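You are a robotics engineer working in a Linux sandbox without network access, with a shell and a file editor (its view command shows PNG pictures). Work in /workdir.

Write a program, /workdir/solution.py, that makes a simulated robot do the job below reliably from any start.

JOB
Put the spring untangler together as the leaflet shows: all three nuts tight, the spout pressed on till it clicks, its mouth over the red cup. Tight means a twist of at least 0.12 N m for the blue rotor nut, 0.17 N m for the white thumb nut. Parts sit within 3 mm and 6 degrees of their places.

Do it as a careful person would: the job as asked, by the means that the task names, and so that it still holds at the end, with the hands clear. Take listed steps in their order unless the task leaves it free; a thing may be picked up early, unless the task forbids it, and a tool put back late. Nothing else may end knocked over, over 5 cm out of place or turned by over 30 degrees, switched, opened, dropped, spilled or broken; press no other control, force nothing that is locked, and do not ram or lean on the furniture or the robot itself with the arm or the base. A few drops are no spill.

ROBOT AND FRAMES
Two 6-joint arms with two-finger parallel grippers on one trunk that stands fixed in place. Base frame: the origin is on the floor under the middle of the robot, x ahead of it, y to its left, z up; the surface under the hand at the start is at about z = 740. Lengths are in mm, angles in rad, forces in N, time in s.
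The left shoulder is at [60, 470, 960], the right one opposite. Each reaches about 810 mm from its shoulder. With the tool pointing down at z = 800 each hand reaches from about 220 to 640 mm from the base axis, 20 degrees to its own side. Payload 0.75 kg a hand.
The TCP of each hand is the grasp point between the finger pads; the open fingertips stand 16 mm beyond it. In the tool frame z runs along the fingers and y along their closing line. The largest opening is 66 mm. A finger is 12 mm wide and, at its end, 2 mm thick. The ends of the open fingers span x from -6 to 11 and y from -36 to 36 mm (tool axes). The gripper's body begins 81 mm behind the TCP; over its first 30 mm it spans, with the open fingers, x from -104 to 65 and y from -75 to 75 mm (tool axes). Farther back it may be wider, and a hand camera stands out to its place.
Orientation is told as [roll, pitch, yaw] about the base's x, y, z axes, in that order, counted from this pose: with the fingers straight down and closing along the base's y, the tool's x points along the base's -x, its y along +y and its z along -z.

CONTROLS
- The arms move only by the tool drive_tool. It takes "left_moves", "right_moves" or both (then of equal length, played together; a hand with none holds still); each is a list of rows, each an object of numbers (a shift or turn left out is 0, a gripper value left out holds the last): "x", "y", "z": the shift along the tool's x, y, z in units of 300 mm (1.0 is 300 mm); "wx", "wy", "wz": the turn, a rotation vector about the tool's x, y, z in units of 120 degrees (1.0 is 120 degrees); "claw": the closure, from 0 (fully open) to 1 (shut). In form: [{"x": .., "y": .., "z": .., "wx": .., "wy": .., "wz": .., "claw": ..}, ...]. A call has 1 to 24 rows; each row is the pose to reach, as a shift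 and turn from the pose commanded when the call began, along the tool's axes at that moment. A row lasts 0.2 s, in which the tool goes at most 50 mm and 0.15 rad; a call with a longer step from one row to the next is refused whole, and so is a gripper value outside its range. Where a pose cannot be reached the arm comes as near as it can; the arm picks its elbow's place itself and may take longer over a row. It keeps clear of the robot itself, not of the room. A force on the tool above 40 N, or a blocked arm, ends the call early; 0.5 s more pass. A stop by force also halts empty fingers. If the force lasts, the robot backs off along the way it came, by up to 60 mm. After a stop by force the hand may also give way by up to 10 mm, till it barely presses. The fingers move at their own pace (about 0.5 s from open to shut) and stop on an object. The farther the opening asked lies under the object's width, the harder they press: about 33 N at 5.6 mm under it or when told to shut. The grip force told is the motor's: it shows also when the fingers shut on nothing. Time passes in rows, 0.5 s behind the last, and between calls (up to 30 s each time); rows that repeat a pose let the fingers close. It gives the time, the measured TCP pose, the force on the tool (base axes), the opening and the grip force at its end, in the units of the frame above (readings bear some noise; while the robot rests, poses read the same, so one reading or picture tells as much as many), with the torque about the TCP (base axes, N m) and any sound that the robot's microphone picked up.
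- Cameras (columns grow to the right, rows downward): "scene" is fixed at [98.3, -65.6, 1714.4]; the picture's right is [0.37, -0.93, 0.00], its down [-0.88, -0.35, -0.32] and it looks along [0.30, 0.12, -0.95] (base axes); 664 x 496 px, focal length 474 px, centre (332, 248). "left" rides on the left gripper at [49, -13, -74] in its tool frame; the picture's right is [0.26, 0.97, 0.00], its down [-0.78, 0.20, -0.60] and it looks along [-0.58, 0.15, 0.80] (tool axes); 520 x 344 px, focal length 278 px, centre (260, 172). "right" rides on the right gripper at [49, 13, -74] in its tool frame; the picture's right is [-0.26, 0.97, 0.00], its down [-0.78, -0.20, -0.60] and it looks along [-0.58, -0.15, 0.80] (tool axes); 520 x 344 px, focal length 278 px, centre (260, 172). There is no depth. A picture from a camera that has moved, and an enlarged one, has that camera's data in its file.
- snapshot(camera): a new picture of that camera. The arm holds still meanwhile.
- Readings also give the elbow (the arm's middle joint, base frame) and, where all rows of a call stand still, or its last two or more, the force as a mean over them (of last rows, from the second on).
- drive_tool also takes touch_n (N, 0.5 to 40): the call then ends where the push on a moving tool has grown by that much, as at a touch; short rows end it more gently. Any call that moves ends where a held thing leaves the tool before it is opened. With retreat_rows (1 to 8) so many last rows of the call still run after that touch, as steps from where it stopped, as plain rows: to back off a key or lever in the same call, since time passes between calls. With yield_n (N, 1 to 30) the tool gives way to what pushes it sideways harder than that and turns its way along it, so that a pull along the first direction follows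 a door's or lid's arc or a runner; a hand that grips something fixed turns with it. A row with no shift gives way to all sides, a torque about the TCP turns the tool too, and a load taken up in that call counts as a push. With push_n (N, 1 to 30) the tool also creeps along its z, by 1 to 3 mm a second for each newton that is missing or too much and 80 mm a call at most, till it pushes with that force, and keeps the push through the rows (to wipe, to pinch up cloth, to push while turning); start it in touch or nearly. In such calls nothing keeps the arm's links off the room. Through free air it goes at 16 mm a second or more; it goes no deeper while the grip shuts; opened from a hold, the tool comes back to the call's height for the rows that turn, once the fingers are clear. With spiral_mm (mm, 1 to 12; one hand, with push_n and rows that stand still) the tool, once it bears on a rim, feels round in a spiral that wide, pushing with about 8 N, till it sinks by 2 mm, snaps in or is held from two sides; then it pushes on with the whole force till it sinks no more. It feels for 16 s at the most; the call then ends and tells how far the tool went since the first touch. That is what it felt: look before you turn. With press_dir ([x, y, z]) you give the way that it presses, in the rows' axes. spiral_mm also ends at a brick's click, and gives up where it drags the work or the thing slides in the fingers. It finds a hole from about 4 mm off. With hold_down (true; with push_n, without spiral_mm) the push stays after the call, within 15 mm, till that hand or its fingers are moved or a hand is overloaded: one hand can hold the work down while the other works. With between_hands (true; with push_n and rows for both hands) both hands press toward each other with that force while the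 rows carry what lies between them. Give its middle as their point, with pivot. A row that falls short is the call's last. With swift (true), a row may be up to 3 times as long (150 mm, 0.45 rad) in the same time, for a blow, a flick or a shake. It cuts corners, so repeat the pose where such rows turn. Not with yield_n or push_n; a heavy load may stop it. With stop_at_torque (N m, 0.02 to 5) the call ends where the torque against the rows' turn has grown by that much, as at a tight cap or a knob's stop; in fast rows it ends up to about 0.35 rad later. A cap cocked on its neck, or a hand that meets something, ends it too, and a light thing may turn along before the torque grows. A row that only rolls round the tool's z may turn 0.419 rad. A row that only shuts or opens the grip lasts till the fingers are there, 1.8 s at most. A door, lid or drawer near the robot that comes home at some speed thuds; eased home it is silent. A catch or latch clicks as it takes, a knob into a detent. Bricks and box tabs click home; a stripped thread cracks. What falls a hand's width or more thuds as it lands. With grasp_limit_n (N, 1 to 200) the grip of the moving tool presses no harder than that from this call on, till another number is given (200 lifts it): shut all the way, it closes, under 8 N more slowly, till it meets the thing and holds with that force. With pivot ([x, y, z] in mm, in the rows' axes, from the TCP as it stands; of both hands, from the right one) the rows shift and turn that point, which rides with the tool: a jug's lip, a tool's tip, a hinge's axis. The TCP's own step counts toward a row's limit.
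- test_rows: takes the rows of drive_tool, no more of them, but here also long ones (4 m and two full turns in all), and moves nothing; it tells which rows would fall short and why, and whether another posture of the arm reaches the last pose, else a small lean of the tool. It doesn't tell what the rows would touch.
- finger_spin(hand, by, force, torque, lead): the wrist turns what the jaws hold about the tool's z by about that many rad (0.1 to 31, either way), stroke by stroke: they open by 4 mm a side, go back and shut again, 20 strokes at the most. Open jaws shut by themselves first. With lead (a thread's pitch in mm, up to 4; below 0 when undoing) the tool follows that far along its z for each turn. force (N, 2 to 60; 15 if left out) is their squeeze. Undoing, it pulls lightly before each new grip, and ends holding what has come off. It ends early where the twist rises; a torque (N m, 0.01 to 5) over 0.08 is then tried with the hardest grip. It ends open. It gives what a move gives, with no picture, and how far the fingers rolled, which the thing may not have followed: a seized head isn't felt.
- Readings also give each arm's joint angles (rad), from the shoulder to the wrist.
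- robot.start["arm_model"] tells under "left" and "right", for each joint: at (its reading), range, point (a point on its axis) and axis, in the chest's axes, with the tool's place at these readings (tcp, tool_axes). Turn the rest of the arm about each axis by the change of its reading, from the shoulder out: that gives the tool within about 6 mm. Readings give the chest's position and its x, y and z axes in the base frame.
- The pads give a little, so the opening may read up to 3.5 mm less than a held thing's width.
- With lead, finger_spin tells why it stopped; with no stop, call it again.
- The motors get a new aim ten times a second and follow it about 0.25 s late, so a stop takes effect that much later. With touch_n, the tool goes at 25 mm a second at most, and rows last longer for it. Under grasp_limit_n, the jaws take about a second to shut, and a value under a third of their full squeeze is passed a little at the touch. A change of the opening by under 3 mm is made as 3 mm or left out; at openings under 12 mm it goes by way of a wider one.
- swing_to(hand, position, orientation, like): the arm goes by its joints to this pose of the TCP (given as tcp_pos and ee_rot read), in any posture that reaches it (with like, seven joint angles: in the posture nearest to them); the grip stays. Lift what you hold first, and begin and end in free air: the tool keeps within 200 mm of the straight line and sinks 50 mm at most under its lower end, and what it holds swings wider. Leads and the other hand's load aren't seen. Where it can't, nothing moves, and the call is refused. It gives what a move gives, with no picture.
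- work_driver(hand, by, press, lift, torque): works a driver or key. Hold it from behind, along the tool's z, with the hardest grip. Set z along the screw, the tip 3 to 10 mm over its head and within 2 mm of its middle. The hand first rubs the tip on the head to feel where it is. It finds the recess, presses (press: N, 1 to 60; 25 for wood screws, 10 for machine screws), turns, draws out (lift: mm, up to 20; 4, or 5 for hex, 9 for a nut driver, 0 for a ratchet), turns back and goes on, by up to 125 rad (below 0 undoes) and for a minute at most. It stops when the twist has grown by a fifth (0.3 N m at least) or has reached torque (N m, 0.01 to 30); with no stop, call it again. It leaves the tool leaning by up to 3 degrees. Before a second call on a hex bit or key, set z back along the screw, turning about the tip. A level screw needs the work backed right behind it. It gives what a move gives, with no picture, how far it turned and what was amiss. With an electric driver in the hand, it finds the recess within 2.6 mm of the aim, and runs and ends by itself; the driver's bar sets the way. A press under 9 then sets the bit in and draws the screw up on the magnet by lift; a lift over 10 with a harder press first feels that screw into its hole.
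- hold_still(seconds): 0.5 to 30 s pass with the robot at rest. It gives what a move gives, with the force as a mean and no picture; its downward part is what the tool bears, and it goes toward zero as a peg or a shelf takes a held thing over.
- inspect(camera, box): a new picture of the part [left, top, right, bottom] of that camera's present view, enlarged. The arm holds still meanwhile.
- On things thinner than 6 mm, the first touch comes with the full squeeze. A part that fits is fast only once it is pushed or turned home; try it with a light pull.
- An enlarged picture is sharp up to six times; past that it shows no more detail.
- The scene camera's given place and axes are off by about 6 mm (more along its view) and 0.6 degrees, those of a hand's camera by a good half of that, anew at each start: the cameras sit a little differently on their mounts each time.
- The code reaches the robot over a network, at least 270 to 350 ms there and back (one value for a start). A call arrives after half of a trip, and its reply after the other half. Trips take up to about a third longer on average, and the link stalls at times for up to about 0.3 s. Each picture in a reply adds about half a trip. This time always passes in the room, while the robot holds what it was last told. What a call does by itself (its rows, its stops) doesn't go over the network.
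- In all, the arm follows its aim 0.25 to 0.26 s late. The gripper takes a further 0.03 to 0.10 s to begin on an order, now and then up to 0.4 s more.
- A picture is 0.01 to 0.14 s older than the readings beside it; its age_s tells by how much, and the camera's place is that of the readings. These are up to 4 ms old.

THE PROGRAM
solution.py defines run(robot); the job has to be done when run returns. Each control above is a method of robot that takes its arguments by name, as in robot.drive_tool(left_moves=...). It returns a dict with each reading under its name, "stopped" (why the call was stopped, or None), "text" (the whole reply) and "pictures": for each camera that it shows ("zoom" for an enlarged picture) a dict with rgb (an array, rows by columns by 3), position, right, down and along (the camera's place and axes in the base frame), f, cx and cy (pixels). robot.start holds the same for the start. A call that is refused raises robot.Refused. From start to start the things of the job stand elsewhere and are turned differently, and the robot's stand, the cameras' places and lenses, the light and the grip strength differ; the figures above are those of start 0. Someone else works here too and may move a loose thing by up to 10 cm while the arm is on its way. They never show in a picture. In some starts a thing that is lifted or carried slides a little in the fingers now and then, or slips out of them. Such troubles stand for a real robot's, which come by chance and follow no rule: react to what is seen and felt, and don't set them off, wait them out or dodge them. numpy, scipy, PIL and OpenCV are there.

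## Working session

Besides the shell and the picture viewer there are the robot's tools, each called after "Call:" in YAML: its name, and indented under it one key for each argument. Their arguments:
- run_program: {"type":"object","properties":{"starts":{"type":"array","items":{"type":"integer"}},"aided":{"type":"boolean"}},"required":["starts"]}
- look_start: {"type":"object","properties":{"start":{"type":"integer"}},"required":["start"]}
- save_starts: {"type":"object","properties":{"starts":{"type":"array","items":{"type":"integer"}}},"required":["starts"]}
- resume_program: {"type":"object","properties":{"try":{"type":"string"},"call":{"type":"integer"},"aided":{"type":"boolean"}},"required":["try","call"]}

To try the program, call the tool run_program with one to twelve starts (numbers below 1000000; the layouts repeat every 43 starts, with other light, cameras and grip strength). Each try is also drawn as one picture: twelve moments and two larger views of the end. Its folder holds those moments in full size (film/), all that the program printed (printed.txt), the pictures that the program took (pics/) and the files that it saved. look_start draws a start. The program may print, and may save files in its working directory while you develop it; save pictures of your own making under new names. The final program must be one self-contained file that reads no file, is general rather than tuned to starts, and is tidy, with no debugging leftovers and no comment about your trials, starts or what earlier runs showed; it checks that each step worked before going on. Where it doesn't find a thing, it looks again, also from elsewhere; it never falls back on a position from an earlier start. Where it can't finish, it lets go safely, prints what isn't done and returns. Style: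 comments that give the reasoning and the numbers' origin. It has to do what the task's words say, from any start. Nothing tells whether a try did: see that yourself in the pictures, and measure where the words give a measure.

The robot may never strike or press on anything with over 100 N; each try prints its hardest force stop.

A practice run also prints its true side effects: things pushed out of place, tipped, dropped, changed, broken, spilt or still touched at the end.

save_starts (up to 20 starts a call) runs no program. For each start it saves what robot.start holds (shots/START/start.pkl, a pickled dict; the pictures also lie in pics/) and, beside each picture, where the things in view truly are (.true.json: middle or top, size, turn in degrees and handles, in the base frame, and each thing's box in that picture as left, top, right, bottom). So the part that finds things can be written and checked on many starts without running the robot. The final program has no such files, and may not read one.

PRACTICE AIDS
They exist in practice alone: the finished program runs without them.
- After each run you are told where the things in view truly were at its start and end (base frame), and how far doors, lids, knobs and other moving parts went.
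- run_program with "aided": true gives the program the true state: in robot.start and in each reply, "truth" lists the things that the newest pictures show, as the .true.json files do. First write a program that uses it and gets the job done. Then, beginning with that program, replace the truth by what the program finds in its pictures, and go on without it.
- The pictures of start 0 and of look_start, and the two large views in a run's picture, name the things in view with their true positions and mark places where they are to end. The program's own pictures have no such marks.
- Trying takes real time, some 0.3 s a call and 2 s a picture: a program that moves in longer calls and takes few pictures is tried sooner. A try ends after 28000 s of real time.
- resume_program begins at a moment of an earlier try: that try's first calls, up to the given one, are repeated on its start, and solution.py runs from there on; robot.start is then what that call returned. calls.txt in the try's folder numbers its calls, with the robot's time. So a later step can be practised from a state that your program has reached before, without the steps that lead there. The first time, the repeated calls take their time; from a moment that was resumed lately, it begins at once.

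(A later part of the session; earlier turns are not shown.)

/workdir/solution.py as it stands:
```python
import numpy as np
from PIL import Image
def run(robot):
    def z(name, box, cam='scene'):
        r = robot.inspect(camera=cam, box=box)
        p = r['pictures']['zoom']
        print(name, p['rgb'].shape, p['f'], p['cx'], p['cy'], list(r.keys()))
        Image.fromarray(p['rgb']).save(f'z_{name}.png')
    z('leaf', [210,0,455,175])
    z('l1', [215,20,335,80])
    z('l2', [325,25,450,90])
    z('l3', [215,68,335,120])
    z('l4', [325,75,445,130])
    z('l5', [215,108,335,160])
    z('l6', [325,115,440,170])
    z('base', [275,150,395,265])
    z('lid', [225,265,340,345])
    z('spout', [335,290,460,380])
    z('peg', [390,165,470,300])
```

View /workdir/pics/m0.png

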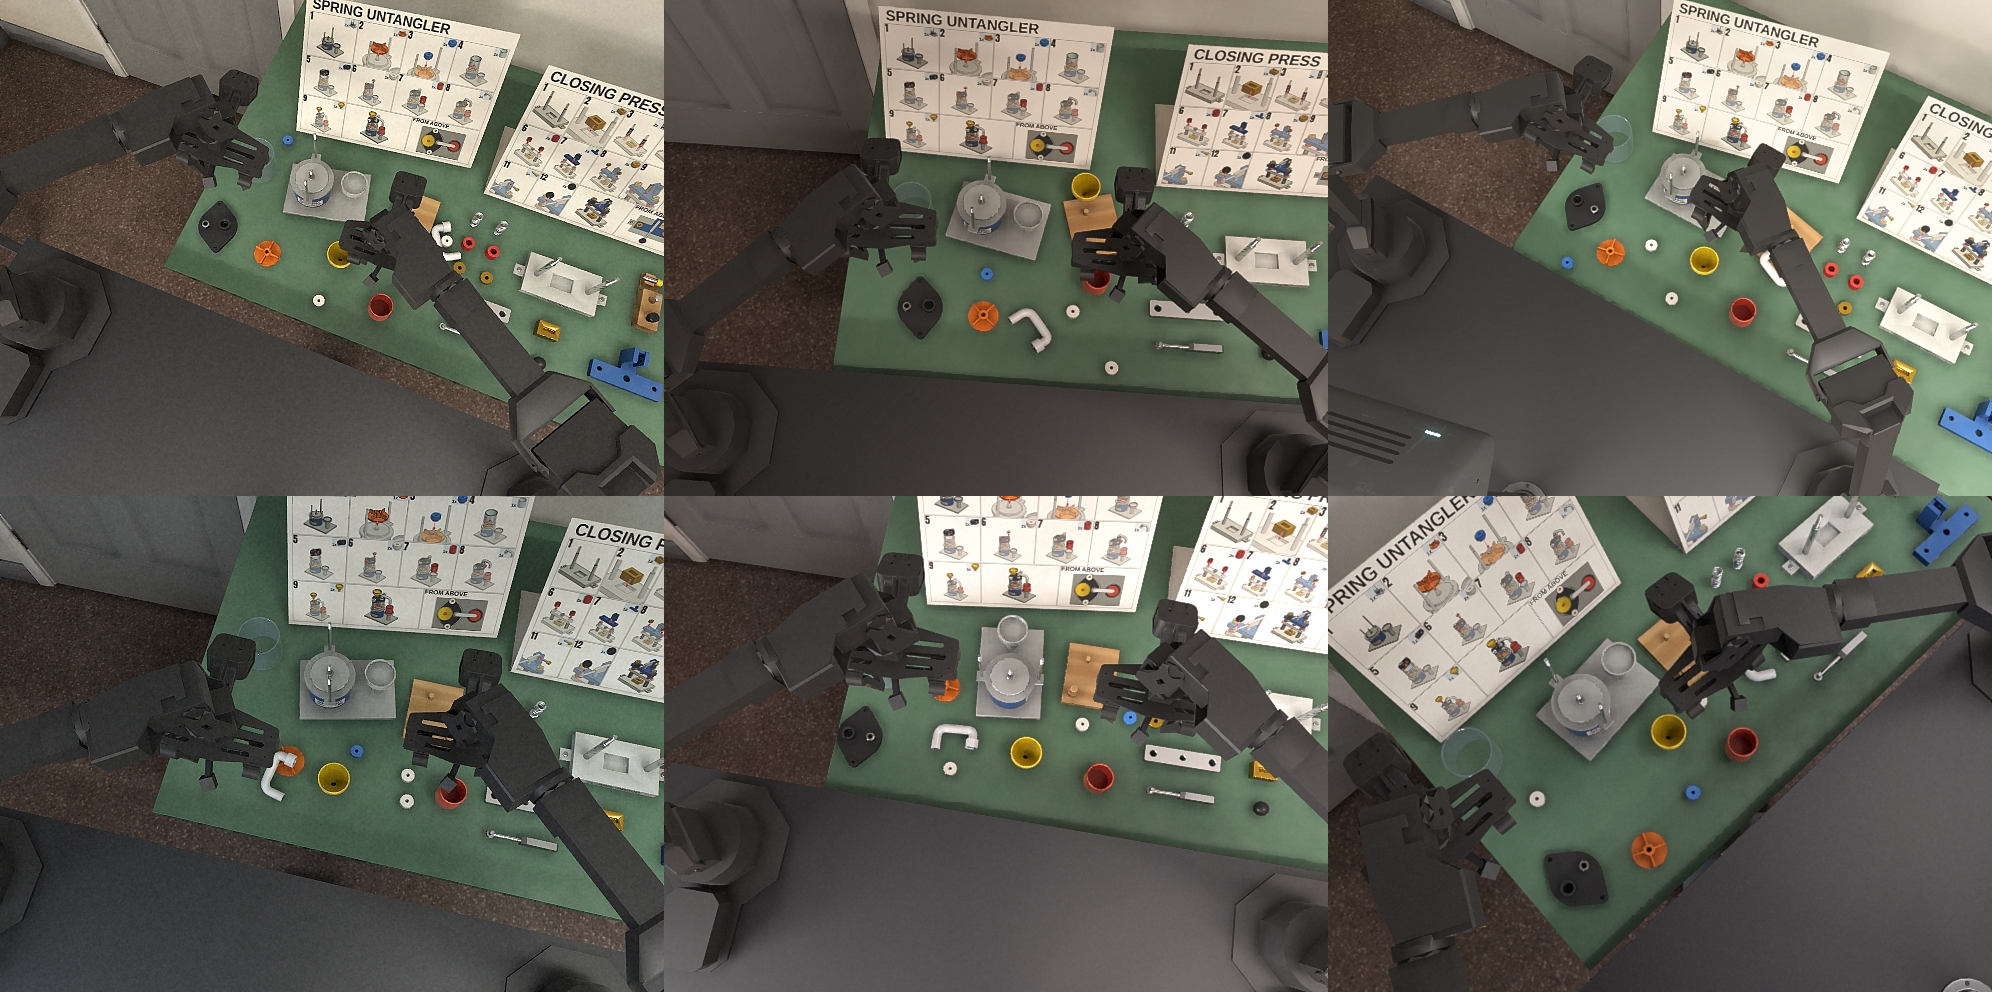

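View /workdir/pics/m6.png

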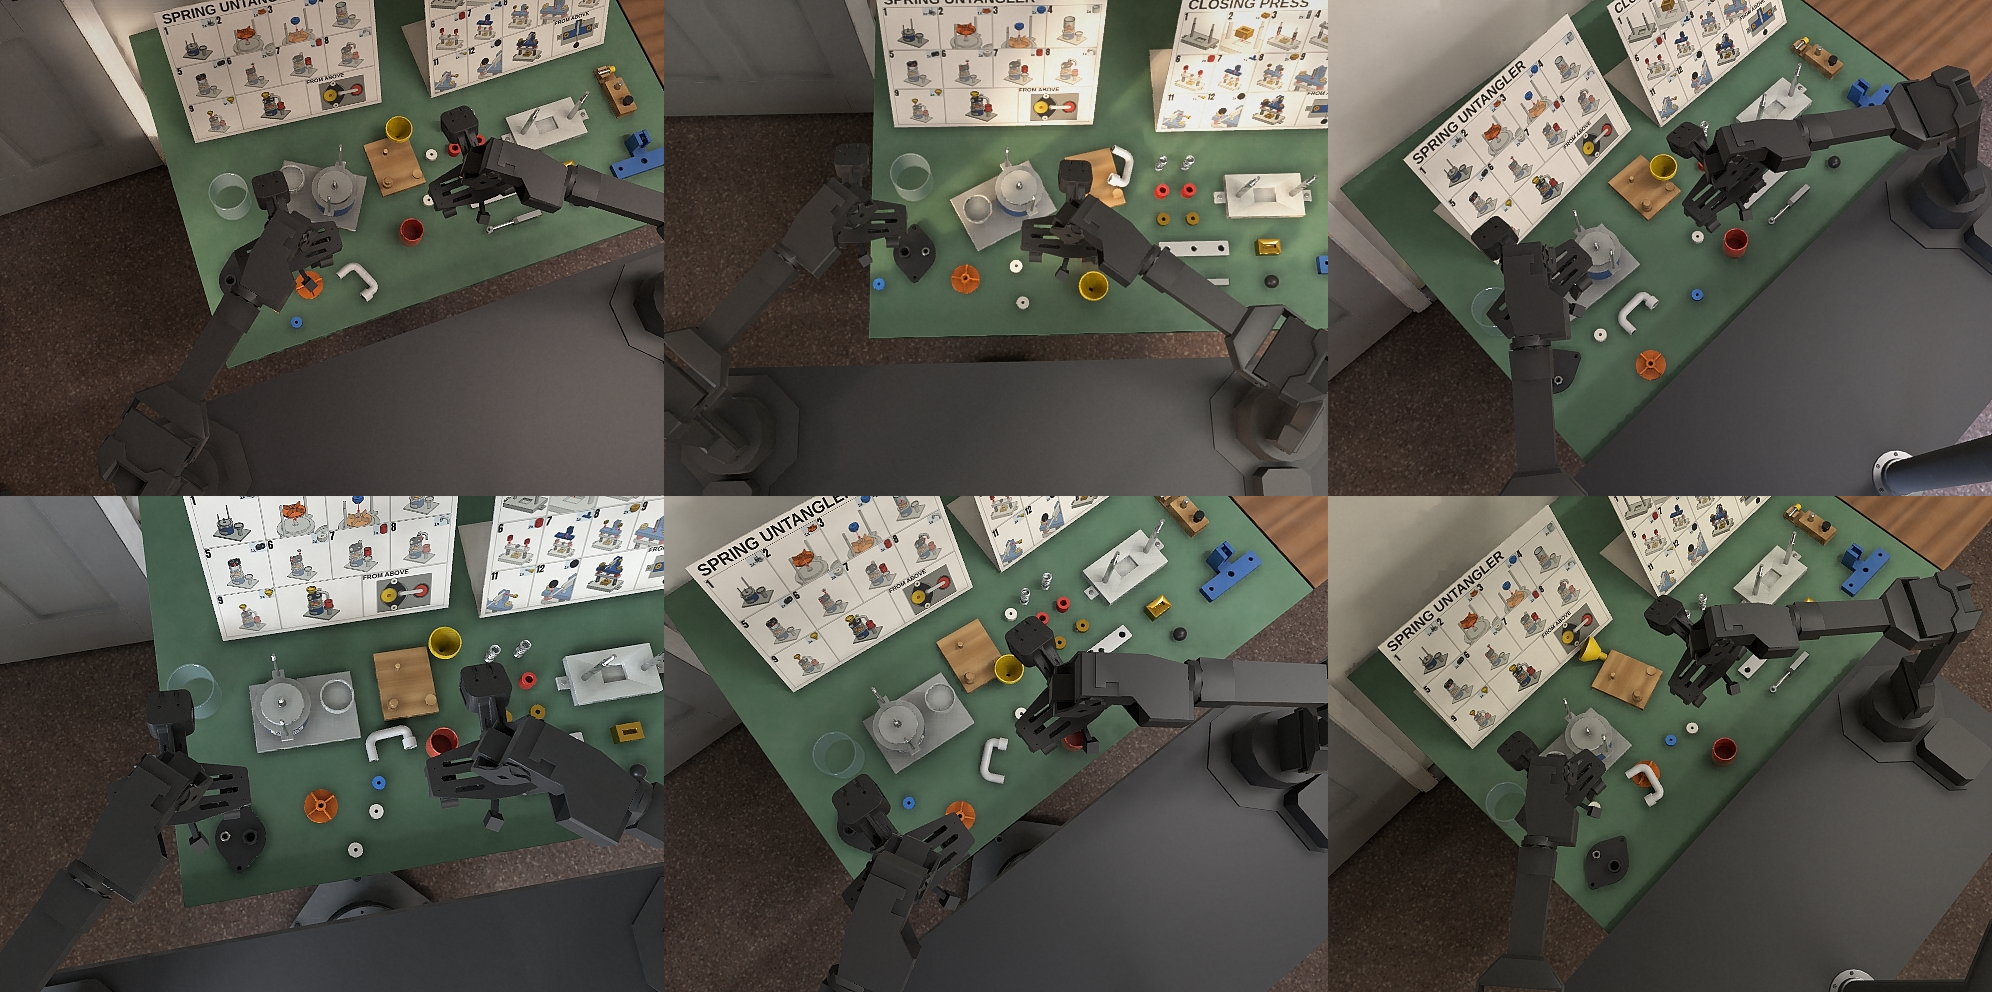

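```bash
mkdir -p /workdir/dev; cd /workdir; cat > dev/base0.py <<'EOF'
import numpy as np, time, pickle
from scipy.spatial.transform import Rotation as Rot
R0=np.diag([-1.,1,-1])
def rpy2R(e): return Rot.from_euler('xyz',e).as_matrix()@R0
def R2rpy(R): return Rot.from_matrix(R@R0).as_euler('xyz')
def rv(v): return Rot.from_rotvec(v).as_matrix()
def down(yaw,pitch=0,roll=0): return rpy2R(np.radians([roll,pitch,yaw]))
class B:
    def __init__(s,robot):
        s.r=robot; s.st=dict(robot.start); s.log=[]
    def call(s,name,**k):
        t=time.time(); r=getattr(s.r,name)(**k)
        s.st.update({a:b for a,b in r.items()})
        s.log.append((name,k,r,{a:b for a,b in s.st.items() if a not in('pictures','truth','text')}))
        s.dt=time.time()-t
        return r
    def pose(s,h): return np.array(s.st[h+'_tcp_pos'],float), rpy2R(s.st[h+'_ee_rot'])
    def rel(s,h,d,w=(0,0,0),claw=None,step=40,n=None,hold=0,**k):
        d=np.array(d,float); w=np.array(w,float)
        n=n or int(max(1,np.ceil(np.linalg.norm(d)/step),np.ceil(np.linalg.norm(w)/0.14)))
        rows=[]
        for i in list(range(1,n+1))+[n]*hold:
            a=d*i/n/300; b=w*i/n/np.radians(120)
            r=dict(x=a[0],y=a[1],z=a[2],wx=b[0],wy=b[1],wz=b[2])
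            if claw is not None: r['claw']=claw
            rows.append({q:float(v) for q,v in r.items()})
        return s.call('drive_tool',**{h+'_moves':rows},**k)
    def go(s,h,p,R,**k):
        p0,Rc=s.pose(h)
        return s.rel(h,Rc.T@(np.array(p)-p0),Rot.from_matrix(Rc.T@R).as_rotvec(),**k)
    def save(s): pickle.dump(s.log,open('log.pkl','wb'))
EOF
cat dev/base0.py > solution.py; cat >> solution.py <<'EOF'
def run(robot):
    b=B(robot)
    r=b.go('right',[250,-400,1100],down(0)); print(b.dt,r['text'],list(r['pictures']), list(r))
    r=b.go('left',[250,400,1100],down(0)); print(b.dt,r['text'],list(r['pictures']))
    r=b.call('snapshot',camera='scene'); print(b.dt,r['text'],list(r['pictures']))
    r=b.call('hold_still',seconds=0.5); print(b.dt,r['text'],list(r['pictures']))
    r=b.call('test_rows',left_moves=[dict(x=-2.0,y=-1,z=1)]); print(b.dt,r['text'])
    for p,R in [([430,40,1020],down(0)),([440,60,960],down(0)),([440,60,960],down(-45)),([500,140,980],down(-90)),([500,-40,980],down(90)),([290,160,880],down(0)),([290,40,850],down(0)),([270,-50,850],down(0))]:
        r=b.go('left',p,R); print(b.dt,r['left_tcp_pos'],r['left_ee_rot'],r['left_contact_force'],r['left_joint angles'],r['stopped'])
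        r=b.go('left',p,R); print(b.dt,r['left_tcp_pos'],r['left_ee_rot'],r['left_contact_force'],r['left_joint angles'],r['stopped'])
        r=b.call('inspect',camera='left',box=[0,0,520,344]); print(b.dt,r['text'],r['pictures']['zoom']['rgb'].shape)
    b.save()
EOF
```

```text
(no output)
```

Call:
run_program:
  starts: [1]
  aided: true

```text
start 1: the program ran to its end; ended at 36 s after 29 calls; force stops 0; side effects: none; picture: runs/005_start1/film.png
truly, at the start (base frame, mm): untangler base middle [509.0, 28.0, 823.0], turned -103.0 degrees; orange rotor middle [313.0, 43.0, 748.0], turned 139.0 degrees; clear drum middle [512.0, 197.0, 775.0], turned -76.0 degrees; black drum lid middle [321.0, 164.0, 751.0], turned 96.0 degrees; red catch cup middle [393.0, -166.0, 764.0], turned -169.0 degrees; yellow funnel middle [576.0, -138.0, 766.0], turned 179.0 degrees; blue rotor nut middle [394.0, 42.0, 747.0], turned -60.0 degrees; white thumb nut middle [231.0, -199.0, 747.0], turned 34.0 degrees; white thumb nut middle [332.0, -125.0, 747.0], turned -126.0 degrees; grey outlet spout middle [293.0, -50.0, 749.0], turned 37.0 degrees; brass thumb nut middle [413.0, -283.0, 747.0], turned -90.0 degrees; ram bar middle [350.0, -340.0, 747.0], turned -90.0 degrees; peg board middle [509.0, -160.0, 759.0], turned -76.0 degrees; steel lever middle [280.0, -343.0, 754.0], turned 180.0 degrees; red spacer middle [473.0, -285.0, 750.0], turned -90.0 degrees; brass thumb nut middle [413.0, -343.0, 747.0], turned -90.0 degrees
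truly, at the end (base frame, mm): untangler base middle [509.0, 28.0, 823.0], turned -103.0 degrees; orange rotor middle [313.0, 43.0, 748.0], turned 139.0 degrees; clear drum middle [512.0, 197.0, 775.0], turned -76.0 degrees; black drum lid middle [321.0, 164.0, 751.0], turned 96.0 degrees; red catch cup middle [393.0, -166.0, 764.0], turned -169.0 degrees; yellow funnel middle [576.0, -138.0, 766.0], turned 179.0 degrees; blue rotor nut middle [394.0, 42.0, 747.0], turned -60.0 degrees; white thumb nut middle [231.0, -199.0, 747.0], turned 34.0 degrees; white thumb nut middle [332.0, -125.0, 747.0], turned -126.0 degrees; grey outlet spout middle [293.0, -50.0, 749.0], turned 37.0 degrees; peg board middle [509.0, -160.0, 759.0], turned -76.0 degrees; brass thumb nut middle [413.0, -283.0, 747.0], turned -90.0 degrees; ram bar middle [350.0, -340.0, 747.0], turned -90.0 degrees; steel lever middle [280.0, -343.0, 754.0], turned 180.0 degrees; red spacer middle [473.0, -285.0, 750.0], turned -90.0 degrees; brass thumb nut middle [413.0, -343.0, 747.0], turned -90.0 degrees
1484375 1.00 times; it has an f, cx and cy of its own (344, 520, 3)
0.707068681716919 [438.4, 61.0, 952.9] [0.014, 0.012, 0.007] [1.1, -2.4, 0.7] [0.824, 0.841, 0.0, 0.604, 0.002, 1.716, 0.831] None
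0.5415518283843994 [440.4, 58.8, 959.7] [0.0, 0.002, 0.0] [-6.1, 6.3, -4.5] [0.824, 0.845, 0.0, 0.576, 0.002, 1.723, 0.824] None
0.44624853134155273 1.00 times; it has an f, cx and cy of its own (344, 520, 3)
1.0818228721618652 [440.6, 59.1, 955.7] [0.002, 0.002, -0.782] [10.2, -11.5, 2.1] [0.824, 0.841, 0.0, 0.597, -0.002, 1.707, 0.042] None
0.6360478401184082 [439.5, 60.4, 957.8] [0.002, 0.002, -0.787] [13.7, -15.3, 3.2] [0.824, 0.827, 0.0, 0.614, -0.002, 1.702, 0.037] None
0.47185277938842773 1.00 times; it has an f, cx and cy of its own (344, 520, 3)
1.110457181930542 [498.9, 140.2, 977.6] [-0.009, -0.002, -1.571] [-1.2, 1.1, -4.5] [0.642, 0.785, 0.0, 0.628, 0.007, 1.735, -0.929] None
0.5321996212005615 [500.5, 140.5, 984.4] [0.003, -0.002, -1.573] [2.0, -0.8, -1.5] [0.642, 0.785, 0.0, 0.604, 0.0, 1.749, -0.93] None
0.5142829418182373 1.00 times; it has an f, cx and cy of its own (344, 520, 3)
1.1119575500488281 [500.7, 117.0, 989.7] [0.023, -0.009, -1.982] [5.1, -4.4, 1.8] [0.675, 0.934, 0.0, 0.302, 0.002, 1.883, -1.307] None
0.6549527645111084 [499.4, 115.7, 994.4] [0.028, -0.009, -2.046] [-5.0, 3.0, -1.4] [0.677, 0.944, 0.0, 0.265, 0.002, 1.902, -1.367] None
0.4805872440338135 1.00 times; it has an f, cx and cy of its own (344, 520, 3)
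1.8484344482421875 [291.6, 160.0, 874.0] [0.018, 0.005, -0.012] [5.7, -7.0, -1.2] [0.932, 0.267, 0.0, 1.868, -0.007, 1.025, 0.923] None
0.5857608318328857 [289.9, 159.5, 879.8] [-0.004, -0.003, 0.0] [4.2, -6.8, -1.6] [0.934, 0.243, 0.0, 1.88, 0.0, 1.014, 0.934] None
0.41919779777526855 1.00 times; it has an f, cx and cy of its own (344, 520, 3)
0.7958908081054688 [288.7, 44.3, 854.3] [-0.012, -0.009, 0.0] [-4.3, 7.6, -0.2] [1.079, 0.559, 0.0, 1.457, -0.002, 1.112, 1.079] None
0.47556376457214355 [291.6, 38.8, 849.5] [0.005, 0.002, 0.0] [-3.8, 8.2, -0.5] [1.079, 0.597, 0.0, 1.403, -0.002, 1.147, 1.079] None
0.4387931823730469 1.00 times; it has an f, cx and cy of its own (344, 520, 3)
0.8867366313934326 [269.7, -51.8, 851.3] [0.0, -0.002, -0.004] [-4.7, 13.0, 0.4] [1.19, 0.869, 0.0, 0.892, -0.002, 1.379, 1.187] None
0.6210813522338867 [270.3, -52.1, 850.8] [0.0, -0.005, 0.002] [3.1, -5.3, 3.0] [1.19, 0.871, 0.0, 0.892, -0.003, 1.377, 1.192] None
0.4537391662597656 1.00 times; it has an f, cx and cy of its own (344, 520, 3)
```

```bash
cd /workdir; ls runs; ls runs/005*/pics | tr '\n' ' '
```

```text
002_start1
003_start1
004_start1
005_start1
000_left.json 000_left.png 000_right.json 000_right.png 000_scene.json 000_scene.png 003_scene.json 003_scene.png 009_zoom.json 009_zoom.png 012_zoom.json 012_zoom.png 016_zoom.json 016_zoom.png 019_zoom.json 019_zoom.png 023_zoom.json 023_zoom.png 027_zoom.json 027_zoom.png 030_zoom.json 030_zoom.png 034_zoom.json 034_zoom.png 
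```

```bash
cd /workdir; head -c 4500 runs/005*/printed.txt; python3 -c "
from PIL import Image
import glob
fs=sorted(glob.glob('runs/005_start1/pics/*zoom.png'))
M=Image.new('RGB',(520*3,344*3))
for i,f in enumerate(fs): M.paste(Image.open(f),((i%3)*520,(i//3)*344))
M.paste(Image.open('runs/005_start1/pics/003_scene.png').resize((460,344)),(1040,688))
M.save('pics/a.png')
"
```

```text
1.0080487728118896 t: 2.1
left_tcp_pos: [310.2, 169.8, 1105.8]
left_ee_rot: [0.012, 0.011, -0.002]
left_contact_force: [0.2, 0.2, -0.1]
left_ft_torque: [0.12, 0.05, 0.0]
left_opening: 66.1
left_finger_force: 0.1
left_joint angles: [0.876, 0.134, 0.0, 1.248, 0.0, 1.775, 0.873]
left_elbow: [123.1, 394.2, 1249.0]
right_tcp_pos: [251.0, -396.6, 1098.9]
right_ee_rot: [0.007, -0.004, 0.002]
right_contact_force: [3.8, 1.2, 2.6]
right_ft_torque: [-0.01, -0.17, 0.01]
right_opening: 66.1
right_finger_force: 0.0
right_joint angles: [0.363, -0.503, 0.0, 1.918, 0.005, 1.723, 0.361]
right_elbow: [-26.9, -502.9, 1251.9]
right joints allow a turn about the tool's z of: [2.618, -3.316]
chest position: [0.1, 0.1, 960.0]
chest axes: [[1.0, 0.0, 0.0], [0.0, 1.0, 0.0], [0.0, 0.0, 1.0]] [] ['stopped', 'text', 't', 'left_tcp_pos', 'left_ee_rot', 'left_contact_force', 'left_ft_torque', 'left_opening', 'left_finger_force', 'left_joint angles', 'left_elbow', 'right_tcp_pos', 'right_ee_rot', 'right_contact_force', 'right_ft_torque', 'right_opening', 'right_finger_force', 'right_joint angles', 'right_elbow', "right joints allow a turn about the tool's z of", 'chest position', 'chest axes', 'truth', 'pictures']
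0.932694673538208 t: 4.1
left_tcp_pos: [250.1, 400.1, 1099.3]
left_ee_rot: [-0.007, -0.009, 0.003]
left_contact_force: [3.7, -1.4, 3.1]
left_ft_torque: [-0.03, -0.2, -0.01]
left_opening: 66.1
left_finger_force: 0.0
left_joint angles: [0.347, -0.513, 0.0, 1.922, 0.003, 1.724, 0.351]
left_elbow: [-30.1, 502.8, 1250.9]
right_tcp_pos: [250.1, -396.9, 1098.2]
right_ee_rot: [0.007, -0.002, 0.0]
right_contact_force: [4.2, 2.2, 3.6]
right_ft_torque: [-0.03, -0.13, -0.03]
right_opening: 66.1
right_finger_force: 0.0
right_joint angles: [0.36, -0.506, 0.0, 1.922, 0.007, 1.723, 0.361]
right_elbow: [-27.3, -502.8, 1250.9]
left joints allow a turn about the tool's z of: [3.316, -2.618]
chest position: [0.1, 0.1, 960.0]
chest axes: [[1.0, 0.0, 0.0], [0.0, 1.0, 0.0], [0.0, 0.0, 1.0]] []
0.6606001853942871 taken ['scene']
0.7005343437194824 t: 5.9
left_tcp_pos: [249.1, 400.6, 1098.4]
left_ee_rot: [-0.007, -0.005, 0.002]
left_contact_force: [4.4, -1.3, 2.8]
left_mean force: [4.46, -1.9, 3.16]
left_ft_torque: [0.01, -0.18, 0.02]
left_opening: 66.1
left_finger_force: 0.0
left_joint angles: [0.347, -0.515, 0.0, 1.927, 0.005, 1.724, 0.349]
left_elbow: [-30.1, 503.0, 1250.1]
right_tcp_pos: [249.9, -397.0, 1098.0]
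right_ee_rot: [0.007, -0.002, 0.0]
right_contact_force: [3.6, 2.7, 2.6]
right_mean force: [3.69, 1.78, 2.31]
right_ft_torque: [-0.01, -0.11, -0.02]
right_opening: 66.1
right_finger_force: 0.0
right_joint angles: [0.36, -0.506, 0.0, 1.922, 0.007, 1.723, 0.361]
right_elbow: [-28.3, -503.0, 1251.0]
chest position: [0.1, 0.1, 960.0]
chest axes: [[1.0, 0.0, 0.0], [0.0, 1.0, 0.0], [0.0, 0.0, 1.0]] []
0.24288058280944824 left hand would fall short: row 1 (row 1: the arm is stretched; short by 320.0 mm and 0.0 rad; no clear posture reaches the last pose from here)
1.6439955234527588 [420.5, 61.2, 1022.0] [0.005, 0.003, -0.005] [2.4, -1.9, 1.2] [0.848, 0.904, 0.0, 0.244, 0.0, 2.0, 0.843] None
0.6311779022216797 [420.0, 61.4, 1022.9] [0.004, 0.003, -0.005] [-2.7, 3.7, 0.8] [0.848, 0.895, 0.0, 0.26, 0.0, 1.993, 0.843] None
0.6683197021484375 1.00 times; it has an f, cx and cy of its own (344, 520, 3)
0.707068681716919 [438.4, 61.0, 952.9] [0.014, 0.012, 0.007] [1.1, -2.4, 0.7] [0.824, 0.841, 0.0, 0.604, 0.002, 1.716, 0.831] None
0.5415518283843994 [440.4, 58.8, 959.7] [0.0, 0.002, 0.0] [-6.1, 6.3, -4.5] [0.824, 0.845, 0.0, 0.576, 0.002, 1.723, 0.824] None
0.44624853134155273 1.00 times; it has an f, cx and cy of its own (344, 520, 3)
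1.0818228721618652 [440.6, 59.1, 955.7] [0.002, 0.002, -0.782] [10.2, -11.5, 2.1] [0.824, 0.841, 0.0, 0.597, -0.002, 1.707, 0.042] None
0.6360478401184082 [439.5, 60.4, 957.8] [0.002, 0.002, -0.787] [13.7, -15.3, 3.2] [0.824, 0.827, 0.0, 0.614, -0.002, 1.702, 0.037] None
0.47185277938842773 1.00 times; it has an f, cx and cy of its own (344, 520, 3)
1.110457181930542 [498.9, 140.2, 977.6] [-0.009, -0.002, -1.571] [-1.2, 1.1, -4.5] [0.642, 0.785, 0.0, 0.628, 0.007, 1.735, -0.929] None
0.5321996212005615 [500.5, 140.5, 984.4] [0.003, -0.002, -1.573] [2.0, -0.8, -1.5] [0.642, 0.785, 0.0, 0.604, 0.0, 1.749, -0.93] None
0.5142829418182373 1.00 times; it has an f, cx and cy of its own (344, 520, 3)
1.1119575500488281 [500.7, 117.0, 989.7] [0.023, -0.009, -1.982] [5.1, -4.4, 1.8] [0.675, 0.934, 0.0, 0.302, 0.002, 1.883, -1.307] None
0.65495
```

View /workdir/pics/a.png

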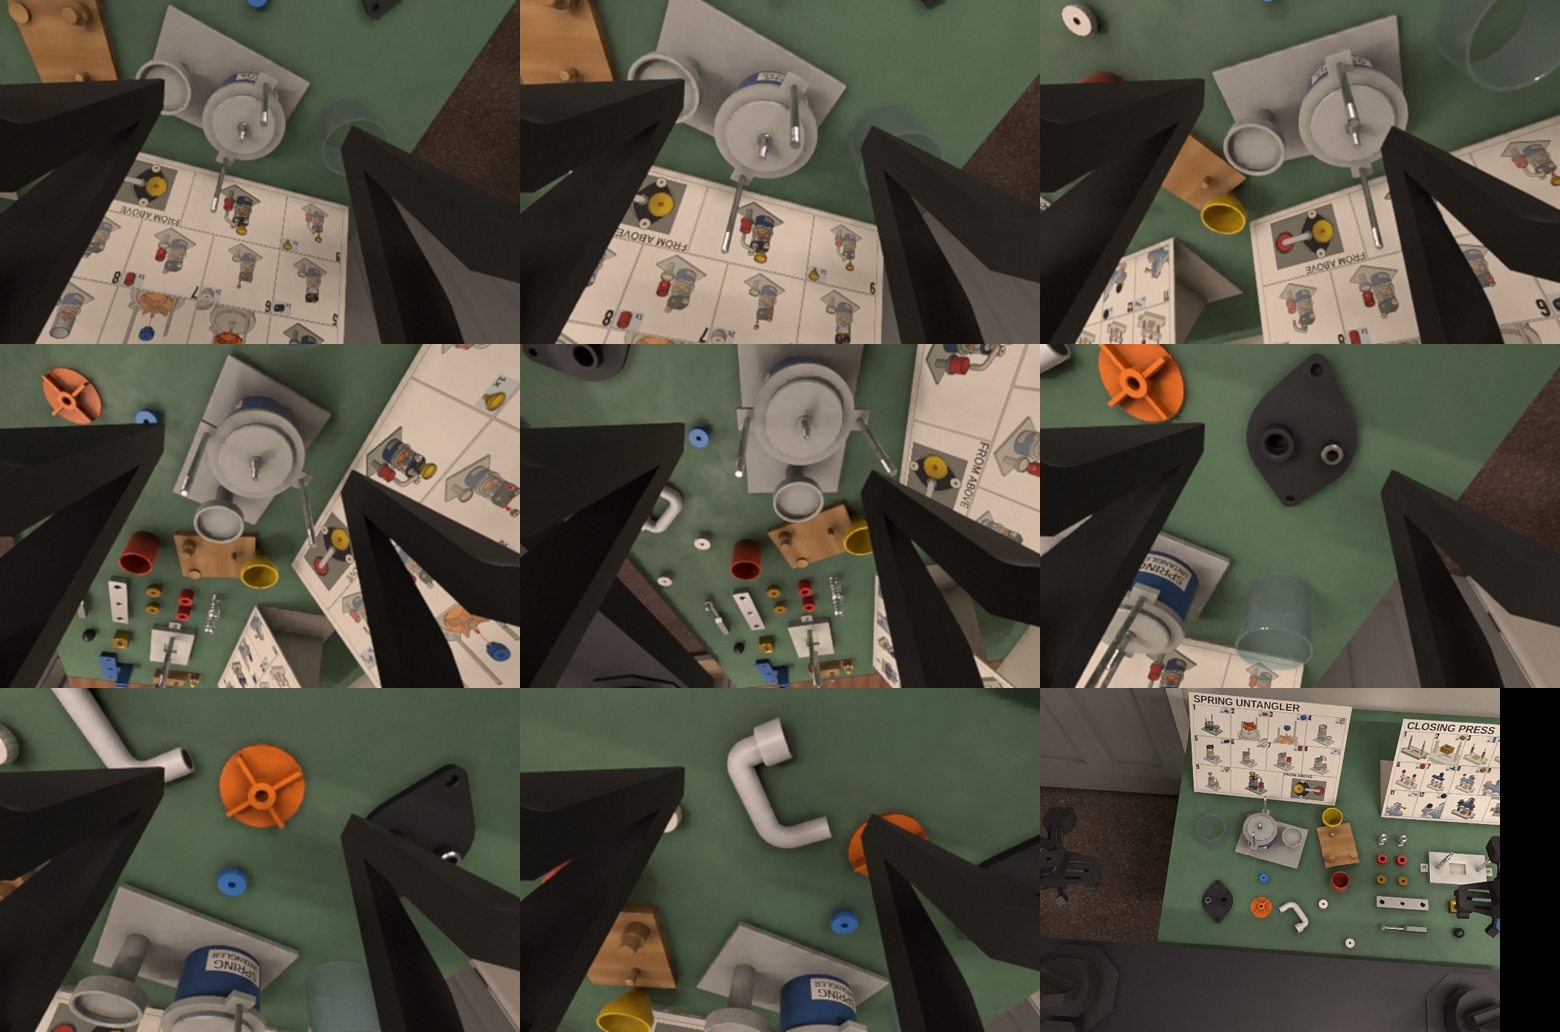

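```bash
cd /workdir; cat >> dev/base0.py <<'EOF'

L1,L2,L3,BEND=305.9,300.0,200.0,0.1974
SH={'left':np.array([60,470,960.]),'right':np.array([60,-470,960.])}
SG={'left':-1,'right':1}
def Rz(a): return rv([0,0,a])
def Ry(a): return rv([0,a,0])
def Rx(a): return rv([a,0,0])
def fk(h,q):
    s=SG[h]; A=Rz(s*q[0]); e=SH[h]+A@Ry(q[1]+BEND)@[0,0,L1]
    F=A@Ry(q[1]+q[2]); w=e+F@[0,0,L2]
    R=F@Rz(s*q[3])@Ry(q[4])@Rz(s*q[5])
    return w+R[:,2]*L3,R
def ik(h,p,R):
    s=SG[h]; w=np.array(p)-R[:,2]*L3-SH[h]; d=np.linalg.norm(w)
    if d>L1+L2-1: return None
    az=np.arctan2(w[1],w[0]); el=np.arctan2(np.hypot(w[0],w[1]),w[2])
    a=np.arccos((L1**2+d*d-L2**2)/(2*L1*d)); b=np.arccos((d*d-L1**2-L2**2)/(2*L1*L2))
    q1=el-a-BEND; q2=b+BEND
    M=(Rz(az)@Ry(q1+q2)).T@R
    q3,q4,q5=Rot.from_matrix(M).as_euler('ZYZ')
    return np.array([s*az,q1,q2,s*q3,q4,s*q5])
def q6(j): return np.array([j[0],j[1]]+list(j[3:]))
CAM={'left':(np.array([49,-13,-74.]),np.array([-0.58,0.15,0.80])),'right':(np.array([49,13,-74.]),np.array([-0.58,-0.15,0.80]))}
def proj(pic,P):
    d=np.asarray(P,float)-pic['position']; z=d@pic['along']
    return np.stack([pic['cx']+pic['f']*(d@pic['right'])/z,pic['cy']+pic['f']*(d@pic['down'])/z],-1)
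def toolR(h,p,yaw,lean):
    """yaw (deg) about vertical, then lean outward along the arm's direction."""
    az=np.arctan2(p[1]-SH[h][1],p[0]-SH[h][0])
    return rv(np.radians(-lean)*np.array([-np.sin(az),np.cos(az),0]))@Rz(az+np.radians(yaw))@R0
def goq(b,h,p,R,**k):
    qa=q6(b.st[h+'_joint angles']); qb=ik(h,p,R)
    assert qb is not None,(h,p)
    p0,Rc=b.pose(h)
    n=2
    while True:
        P=[fk(h,qa+(qb-qa)*i/n) for i in range(n+1)]
        if max(np.linalg.norm(P[i+1][0]-P[i][0]) for i in range(n))<42 and max(Rot.from_matrix(P[i][1].T@P[i+1][1]).magnitude() for i in range(n))<0.14: break
        n+=1
    if n>23:
        goq(b,h,*fk(h,(qa+qb)/2)); return goq(b,h,p,R,**k)
    rows=[]
    for pp,RR in P[1:]+P[-1:]:
        a=P[0][1].T@(pp-P[0][0])/300; w=Rot.from_matrix(P[0][1].T@RR).as_rotvec()/np.radians(120)
        rows.append(dict(zip(['x','y','z','wx','wy','wz'],map(float,[*a,*w]))))
    return b.call('drive_tool',**{h+'_moves':rows},**k)
def zoom(b,cam,full,P,z):
    H,W=full['rgb'].shape[:2]; u,v=proj(full,P); w,h=W/z/2,H/z/2
    u=np.clip(u,w,W-w); v=np.clip(v,h,H-h)
    return b.call('inspect',camera=cam,box=[int(u-w),int(v-h),int(u+w),int(v+h)])['pictures']['zoom']
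def snap(b,cam): return b.call('snapshot',camera=cam)['pictures'][cam]
EOF
python3 - <<'EOF'
import sys; sys.path.insert(0,'/workdir/dev')
from base0 import *
s=pickle.load(open('/workdir/shots/0/start.pkl','rb'))
for h in ['left','right']:
    m=s['arm_model'][h]; q=q6(m['at']); p,R=fk(h,q); print(p,m['tcp'],np.round(R.T,4).tolist(),m['tool_axes']); print(ik(h,p,R)-q)
for i in range(20):
    s=pickle.load(open(f'/workdir/shots/{i}/start.pkl','rb'))
    o=[]
    for h in ['left','right']:
        c=s['pictures'][h]; R=rpy2R(s[h+'_ee_rot']); o+=[np.round(R.T@(c['position']-s[h+'_tcp_pos']),1),np.round(R.T@c['along'],2),c['f']]
    c=s['pictures']['scene']
    print(i,*o,c['position'],c['f'],c['rgb'].shape[:2],s['chest position'])
EOF
```

```text
[ 363.67979873  205.96900794 1038.6290037 ] [363.4, 206.2, 79.0] [[-0.9999, 0.0028, 0.0102], [0.0028, 1.0, 0.0095], [-0.0102, 0.0096, -0.9999]] [[-1.0, 0.0021, 0.0093], [0.0022, 1.0, 0.0094], [-0.0093, 0.0094, -0.9999]]
[ 0.00000000e+00  2.22044605e-16  2.22044605e-16  1.46042033e-16
 -4.44089210e-16  2.22044605e-16]
[340.13879037 -87.94809186 977.3814119 ] [340.0, -88.3, 17.9] [[-0.9999, -0.0051, 0.0099], [-0.0052, 0.9999, -0.0113], [-0.0099, -0.0114, -0.9999]] [[-0.9999, -0.0042, 0.0092], [-0.0043, 0.9999, -0.0113], [-0.0091, -0.0114, -0.9999]]
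[-1.11022302e-16  7.77156117e-16 -4.44089210e-16  5.44269491e-17
 -2.22044605e-16  0.00000000e+00]
0 [ 48.2 -13.4 -73.8] [-0.58  0.15  0.8 ] 278.0 [ 49.5  12.6 -73.9] [-0.58 -0.15  0.8 ] 278.0 [  98.3  -65.6 1714.4] 474.5 (496, 664) [-0.0, 0.0, 960.1]
1 [ 48.5 -13.3 -73.7] [-0.58  0.15  0.8 ] 278.0 [ 49.2  12.7 -74.1] [-0.58 -0.15  0.8 ] 278.0 [ 1.4000e+00 -5.1000e+00  2.0135e+03] 681.4 (496, 664) [0.1, 0.1, 960.0]
2 [ 48.4 -13.5 -73.7] [-0.58  0.15  0.8 ] 278.0 [ 49.5  12.4 -73.9] [-0.58 -0.15  0.8 ] 278.0 [ -65.4 -190.9 2061.6] 681.4 (496, 664) [0.1, -0.1, 960.1]
3 [ 48.3 -13.5 -73.9] [-0.58  0.15  0.8 ] 278.0 [ 49.6  12.6 -73.7] [-0.58 -0.15  0.8 ] 278.0 [ 110.2  -95.3 1723.9] 553.1 (496, 664) [-0.0, -0.0, 960.1]
4 [ 48.  -12.7 -73.6] [-0.58  0.15  0.8 ] 278.0 [ 48.3  11.6 -73.8] [-0.58 -0.15  0.8 ] 278.0 [  95.4   10.9 1729.3] 533.2 (496, 664) [-0.1, 0.3, 960.1]
5 [ 48.9 -13.6 -73.6] [-0.58  0.15  0.8 ] 278.0 [ 50.   13.4 -74. ] [-0.58 -0.15  0.8 ] 278.0 [ 198.7  206.2 1738.3] 606.7 (496, 664) [-0.0, -0.1, 960.0]
6 [ 49.2 -12.3 -73.6] [-0.58  0.15  0.8 ] 278.0 [ 48.   13.9 -74. ] [-0.58 -0.15  0.8 ] 278.0 [  52.8  201.  2089.5] 671.3 (496, 664) [-0.0, -0.1, 959.9]
7 [ 48.5 -13.5 -73.8] [-0.58  0.15  0.8 ] 278.0 [ 49.9  12.6 -73.9] [-0.58 -0.15  0.8 ] 278.0 [  96.2   21.5 2092.3] 681.4 (496, 664) [-0.1, -0.1, 960.0]
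8 [ 48.  -12.  -73.6] [-0.58  0.15  0.8 ] 278.0 [ 47.6  12.3 -73.7] [-0.58 -0.15  0.8 ] 278.0 [  13.2  346.4 2061.8] 681.4 (496, 664) [0.1, -0.1, 959.8]
9 [ 48.7 -13.5 -73.4] [-0.58  0.15  0.8 ] 278.0 [ 50.   13.  -73.9] [-0.58 -0.15  0.8 ] 278.0 [ 255.9   65.5 1737.5] 569.7 (496, 664) [0.2, -0.1, 959.8]
10 [ 47.8 -12.8 -73.5] [-0.58  0.15  0.8 ] 278.0 [ 48.6  12.2 -74. ] [-0.58 -0.15  0.8 ] 278.0 [ 249.4   12.8 1768. ] 530.2 (496, 664) [0.0, -0.1, 959.9]
11 [ 48.8 -13.6 -74.1] [-0.58  0.15  0.8 ] 278.0 [ 49.7  13.4 -73.9] [-0.58 -0.15  0.8 ] 278.0 [  55.1  212.3 2095.8] 681.4 (496, 664) [-0.1, -0.0, 960.1]
12 [ 48.2 -13.2 -73.7] [-0.58  0.15  0.8 ] 278.0 [ 49.7  12.4 -74.2] [-0.58 -0.15  0.8 ] 278.0 [  88.3  -19.1 2067.8] 681.4 (496, 664) [0.1, -0.0, 959.9]
13 [ 48.4 -12.  -73.6] [-0.58  0.15  0.8 ] 278.0 [ 47.3  12.8 -73.7] [-0.58 -0.15  0.8 ] 278.0 [ 323.6  225.6 1686.1] 576.0 (496, 664) [0.1, -0.2, 960.0]
14 [ 47.8 -13.  -73.5] [-0.58  0.15  0.8 ] 278.0 [ 48.8  11.8 -74.2] [-0.58 -0.15  0.8 ] 278.0 [ -13.9 -180.4 2060.9] 681.4 (496, 664) [-0.1, 0.1, 960.1]
15 [ 48.7 -12.2 -73.7] [-0.58  0.15  0.8 ] 278.0 [ 47.6  12.6 -74. ] [-0.58 -0.15  0.8 ] 278.0 [ -232.5 -1240.3  1839.7] 681.4 (496, 664) [0.1, -0.1, 960.1]
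16 [ 49.2 -13.5 -73.6] [-0.58  0.15  0.8 ] 278.0 [ 49.4  13.8 -74. ] [-0.58 -0.15  0.8 ] 278.0 [ 187.5   41.2 1780.3] 567.1 (496, 664) [-0.0, -0.0, 960.0]
17 [ 48.8 -12.3 -73.9] [-0.58  0.15  0.8 ] 278.0 [ 47.8  13.2 -73.9] [-0.58 -0.15  0.8 ] 278.0 [ 149.6  177.2 1730.1] 677.5 (496, 664) [-0.1, -0.2, 960.1]
18 [ 47.8 -13.2 -73.6] [-0.58  0.15  0.8 ] 278.0 [ 49.2  11.6 -73.9] [-0.58 -0.15  0.8 ] 278.0 [ 255.6  -10.1 1749.6] 511.0 (496, 664) [-0.0, 0.0, 960.0]
19 [ 47.7 -13.1 -73.7] [-0.58  0.15  0.8 ] 278.0 [ 48.6  11.9 -73.8] [-0.58 -0.15  0.8 ] 278.0 [ 232.2  231.2 1764. ] 448.0 (496, 664) [-0.2, 0.0, 960.1]
```

```bash
cd /workdir; cat dev/base0.py > solution.py; cat >> solution.py <<'EOF'
def run(robot):
    b=B(robot)
    goq(b,'right',np.array([250,-400,1100.]),down(0))
    C=np.array([517,62,830.])
    # views of the base from many postures
    for h in ['left','right']:
        for az_,dist,z,yaw,lean in [(0,110,1020,0,10),(0,150,980,0,20),(0,200,900,0,40),(25,200,880,0,45),(-25,200,880,0,45),(0,90,1000,40,12),(0,90,1000,-40,12),(0,70,980,90,15),(0,70,980,-90,15),(0,40,980,150,25)]:
            a=np.arctan2(C[1]-SH[h][1],C[0]-SH[h][0])+np.radians(az_)
            p=np.array([C[0]-dist*np.cos(a),C[1]-dist*np.sin(a),z])
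            R=toolR(h,p,yaw,lean)
            if ik(h,p,R) is None: print('skip',h,p); continue
            r=goq(b,h,p,R)
            f=snap(b,h)
            zoom(b,h,f,C,2.0)
            print(h,p.round(),r[h+'_tcp_pos'],r['stopped'])
        goq(b,h,np.array([250,400*-SG[h],1100.]),down(0))
    f=snap(b,'scene')
    for t in robot.start['truth']['things'] if isinstance(robot.start['truth'],dict) else robot.start['truth']:
        pass
    for P in [C,(313,43,748),(512,197,775),(321,164,751),(393,-166,764),(576,-138,766),(293,-50,749),(500,-10,780)]:
        zoom(b,'scene',f,P,6)
    for h,P,dist,z,lean in [('left',(313,43,748),70,800,30),('left',(313,43,748),20,810,0),('left',(321,164,751),90,800,35),('left',(321,164,751),20,830,0),('left',(512,197,775),130,810,40),('left',(293,-50,749),20,820,5),('left',(394,42,747),60,790,40),('right',(393,-166,764),110,810,40),('right',(332,-125,747),60,785,42),('right',(576,-138,766),120,850,35),('right',(293,-50,749),80,800,35)]:
        a=np.arctan2(P[1]-SH[h][1],P[0]-SH[h][0])
        p=np.array([P[0]-dist*np.cos(a),P[1]-dist*np.sin(a),z]); R=toolR(h,p,0,lean)
        goq(b,h,p+[0,0,110],R); r=goq(b,h,p,R)
        f=snap(b,h); zoom(b,h,f,P,2.2)
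        goq(b,h,p+[0,0,110],R)
        if h=='left' and P[0]==394: goq(b,h,np.array([250,400*-SG[h],1100.]),down(0))
    b.save()
EOF
```

```text
(no output)
```

Call:
run_program:
  starts: [1]
  aided: true

```text
start 1: the program ran to its end; ended at 159 s after 112 calls; force stops 0; side effects: none; picture: runs/006_start1/film.png
truly, at the start (base frame, mm): untangler base middle [509.0, 28.0, 823.0], turned -103.0 degrees; orange rotor middle [313.0, 43.0, 748.0], turned 139.0 degrees; clear drum middle [512.0, 197.0, 775.0], turned -76.0 degrees; black drum lid middle [321.0, 164.0, 751.0], turned 96.0 degrees; red catch cup middle [393.0, -166.0, 764.0], turned -169.0 degrees; yellow funnel middle [576.0, -138.0, 766.0], turned 179.0 degrees; blue rotor nut middle [394.0, 42.0, 747.0], turned -60.0 degrees; white thumb nut middle [231.0, -199.0, 747.0], turned 34.0 degrees; white thumb nut middle [332.0, -125.0, 747.0], turned -126.0 degrees; grey outlet spout middle [293.0, -50.0, 749.0], turned 37.0 degrees; brass thumb nut middle [413.0, -283.0, 747.0], turned -90.0 degrees; ram bar middle [350.0, -340.0, 747.0], turned -90.0 degrees; peg board middle [509.0, -160.0, 759.0], turned -76.0 degrees; steel lever middle [280.0, -343.0, 754.0], turned 180.0 degrees; red spacer middle [473.0, -285.0, 750.0], turned -90.0 degrees; brass thumb nut middle [413.0, -343.0, 747.0], turned -90.0 degrees
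truly, at the end (base frame, mm): untangler base middle [509.0, 28.0, 823.0], turned -103.0 degrees; orange rotor middle [313.0, 43.0, 748.0], turned 139.0 degrees; clear drum middle [577.0, 220.0, 775.0], turned -69.0 degrees; black drum lid middle [321.0, 164.0, 751.0], turned 96.0 degrees; red catch cup middle [393.0, -166.0, 764.0], turned -169.0 degrees; yellow funnel middle [576.0, -138.0, 766.0], turned 179.0 degrees; blue rotor nut middle [394.0, 42.0, 747.0], turned -60.0 degrees; white thumb nut middle [332.0, -125.0, 747.0], turned -126.0 degrees; grey outlet spout middle [293.0, -50.0, 749.0], turned 37.0 degrees; brass thumb nut middle [413.0, -283.0, 747.0], turned -90.0 degrees; steel lever middle [280.0, -343.0, 754.0], turned 180.0 degrees; ram bar middle [350.0, -340.0, 747.0], turned -90.0 degrees; peg board middle [509.0, -160.0, 759.0], turned -76.0 degrees; brass thumb nut middle [413.0, -343.0, 747.0], turned -90.0 degrees; red spacer middle [473.0, -285.0, 750.0], turned -90.0 degrees; red spacer middle [473.0, -340.0, 750.0], turned -90.0 degrees
left [ 435.  135. 1020.] [431.0, 138.3, 1019.1] None
left [405. 162. 980.] [408.1, 159.5, 973.0] None
left [368. 195. 900.] [369.2, 195.0, 903.8] None
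left [325. 120. 880.] [370.7, 193.4, 906.4] None
left [438. 246. 880.] [435.6, 243.2, 882.2] None
left [ 450.  122. 1000.] [451.1, 123.4, 1002.1] None
left [ 450.  122. 1000.] [450.3, 120.1, 1000.0] None
left [465. 109. 980.] [464.0, 107.3, 983.1] None
left [465. 109. 980.] [464.4, 109.5, 977.5] None
left [487.  89. 980.] [487.8, 89.0, 976.5] None
skip right [ 445.32257527  -21.44067824 1020.        ]
right [419. -52. 980.] [418.1, -55.5, 977.7] None
right [387. -90. 900.] [388.4, -88.5, 895.0] None
right [ 463. -131.  880.] [460.6, -132.7, 889.1] None
right [335. -20. 880.] [335.9, -20.6, 878.0] None
skip right [ 458.35483432   -6.26964583 1000.        ]
skip right [ 458.35483432   -6.26964583 1000.        ]
skip right [471.38709336   8.90138658 980.        ]
skip right [471.38709336   8.90138658 980.        ]
skip right [490.93548192  31.65793519 980.        ]
```

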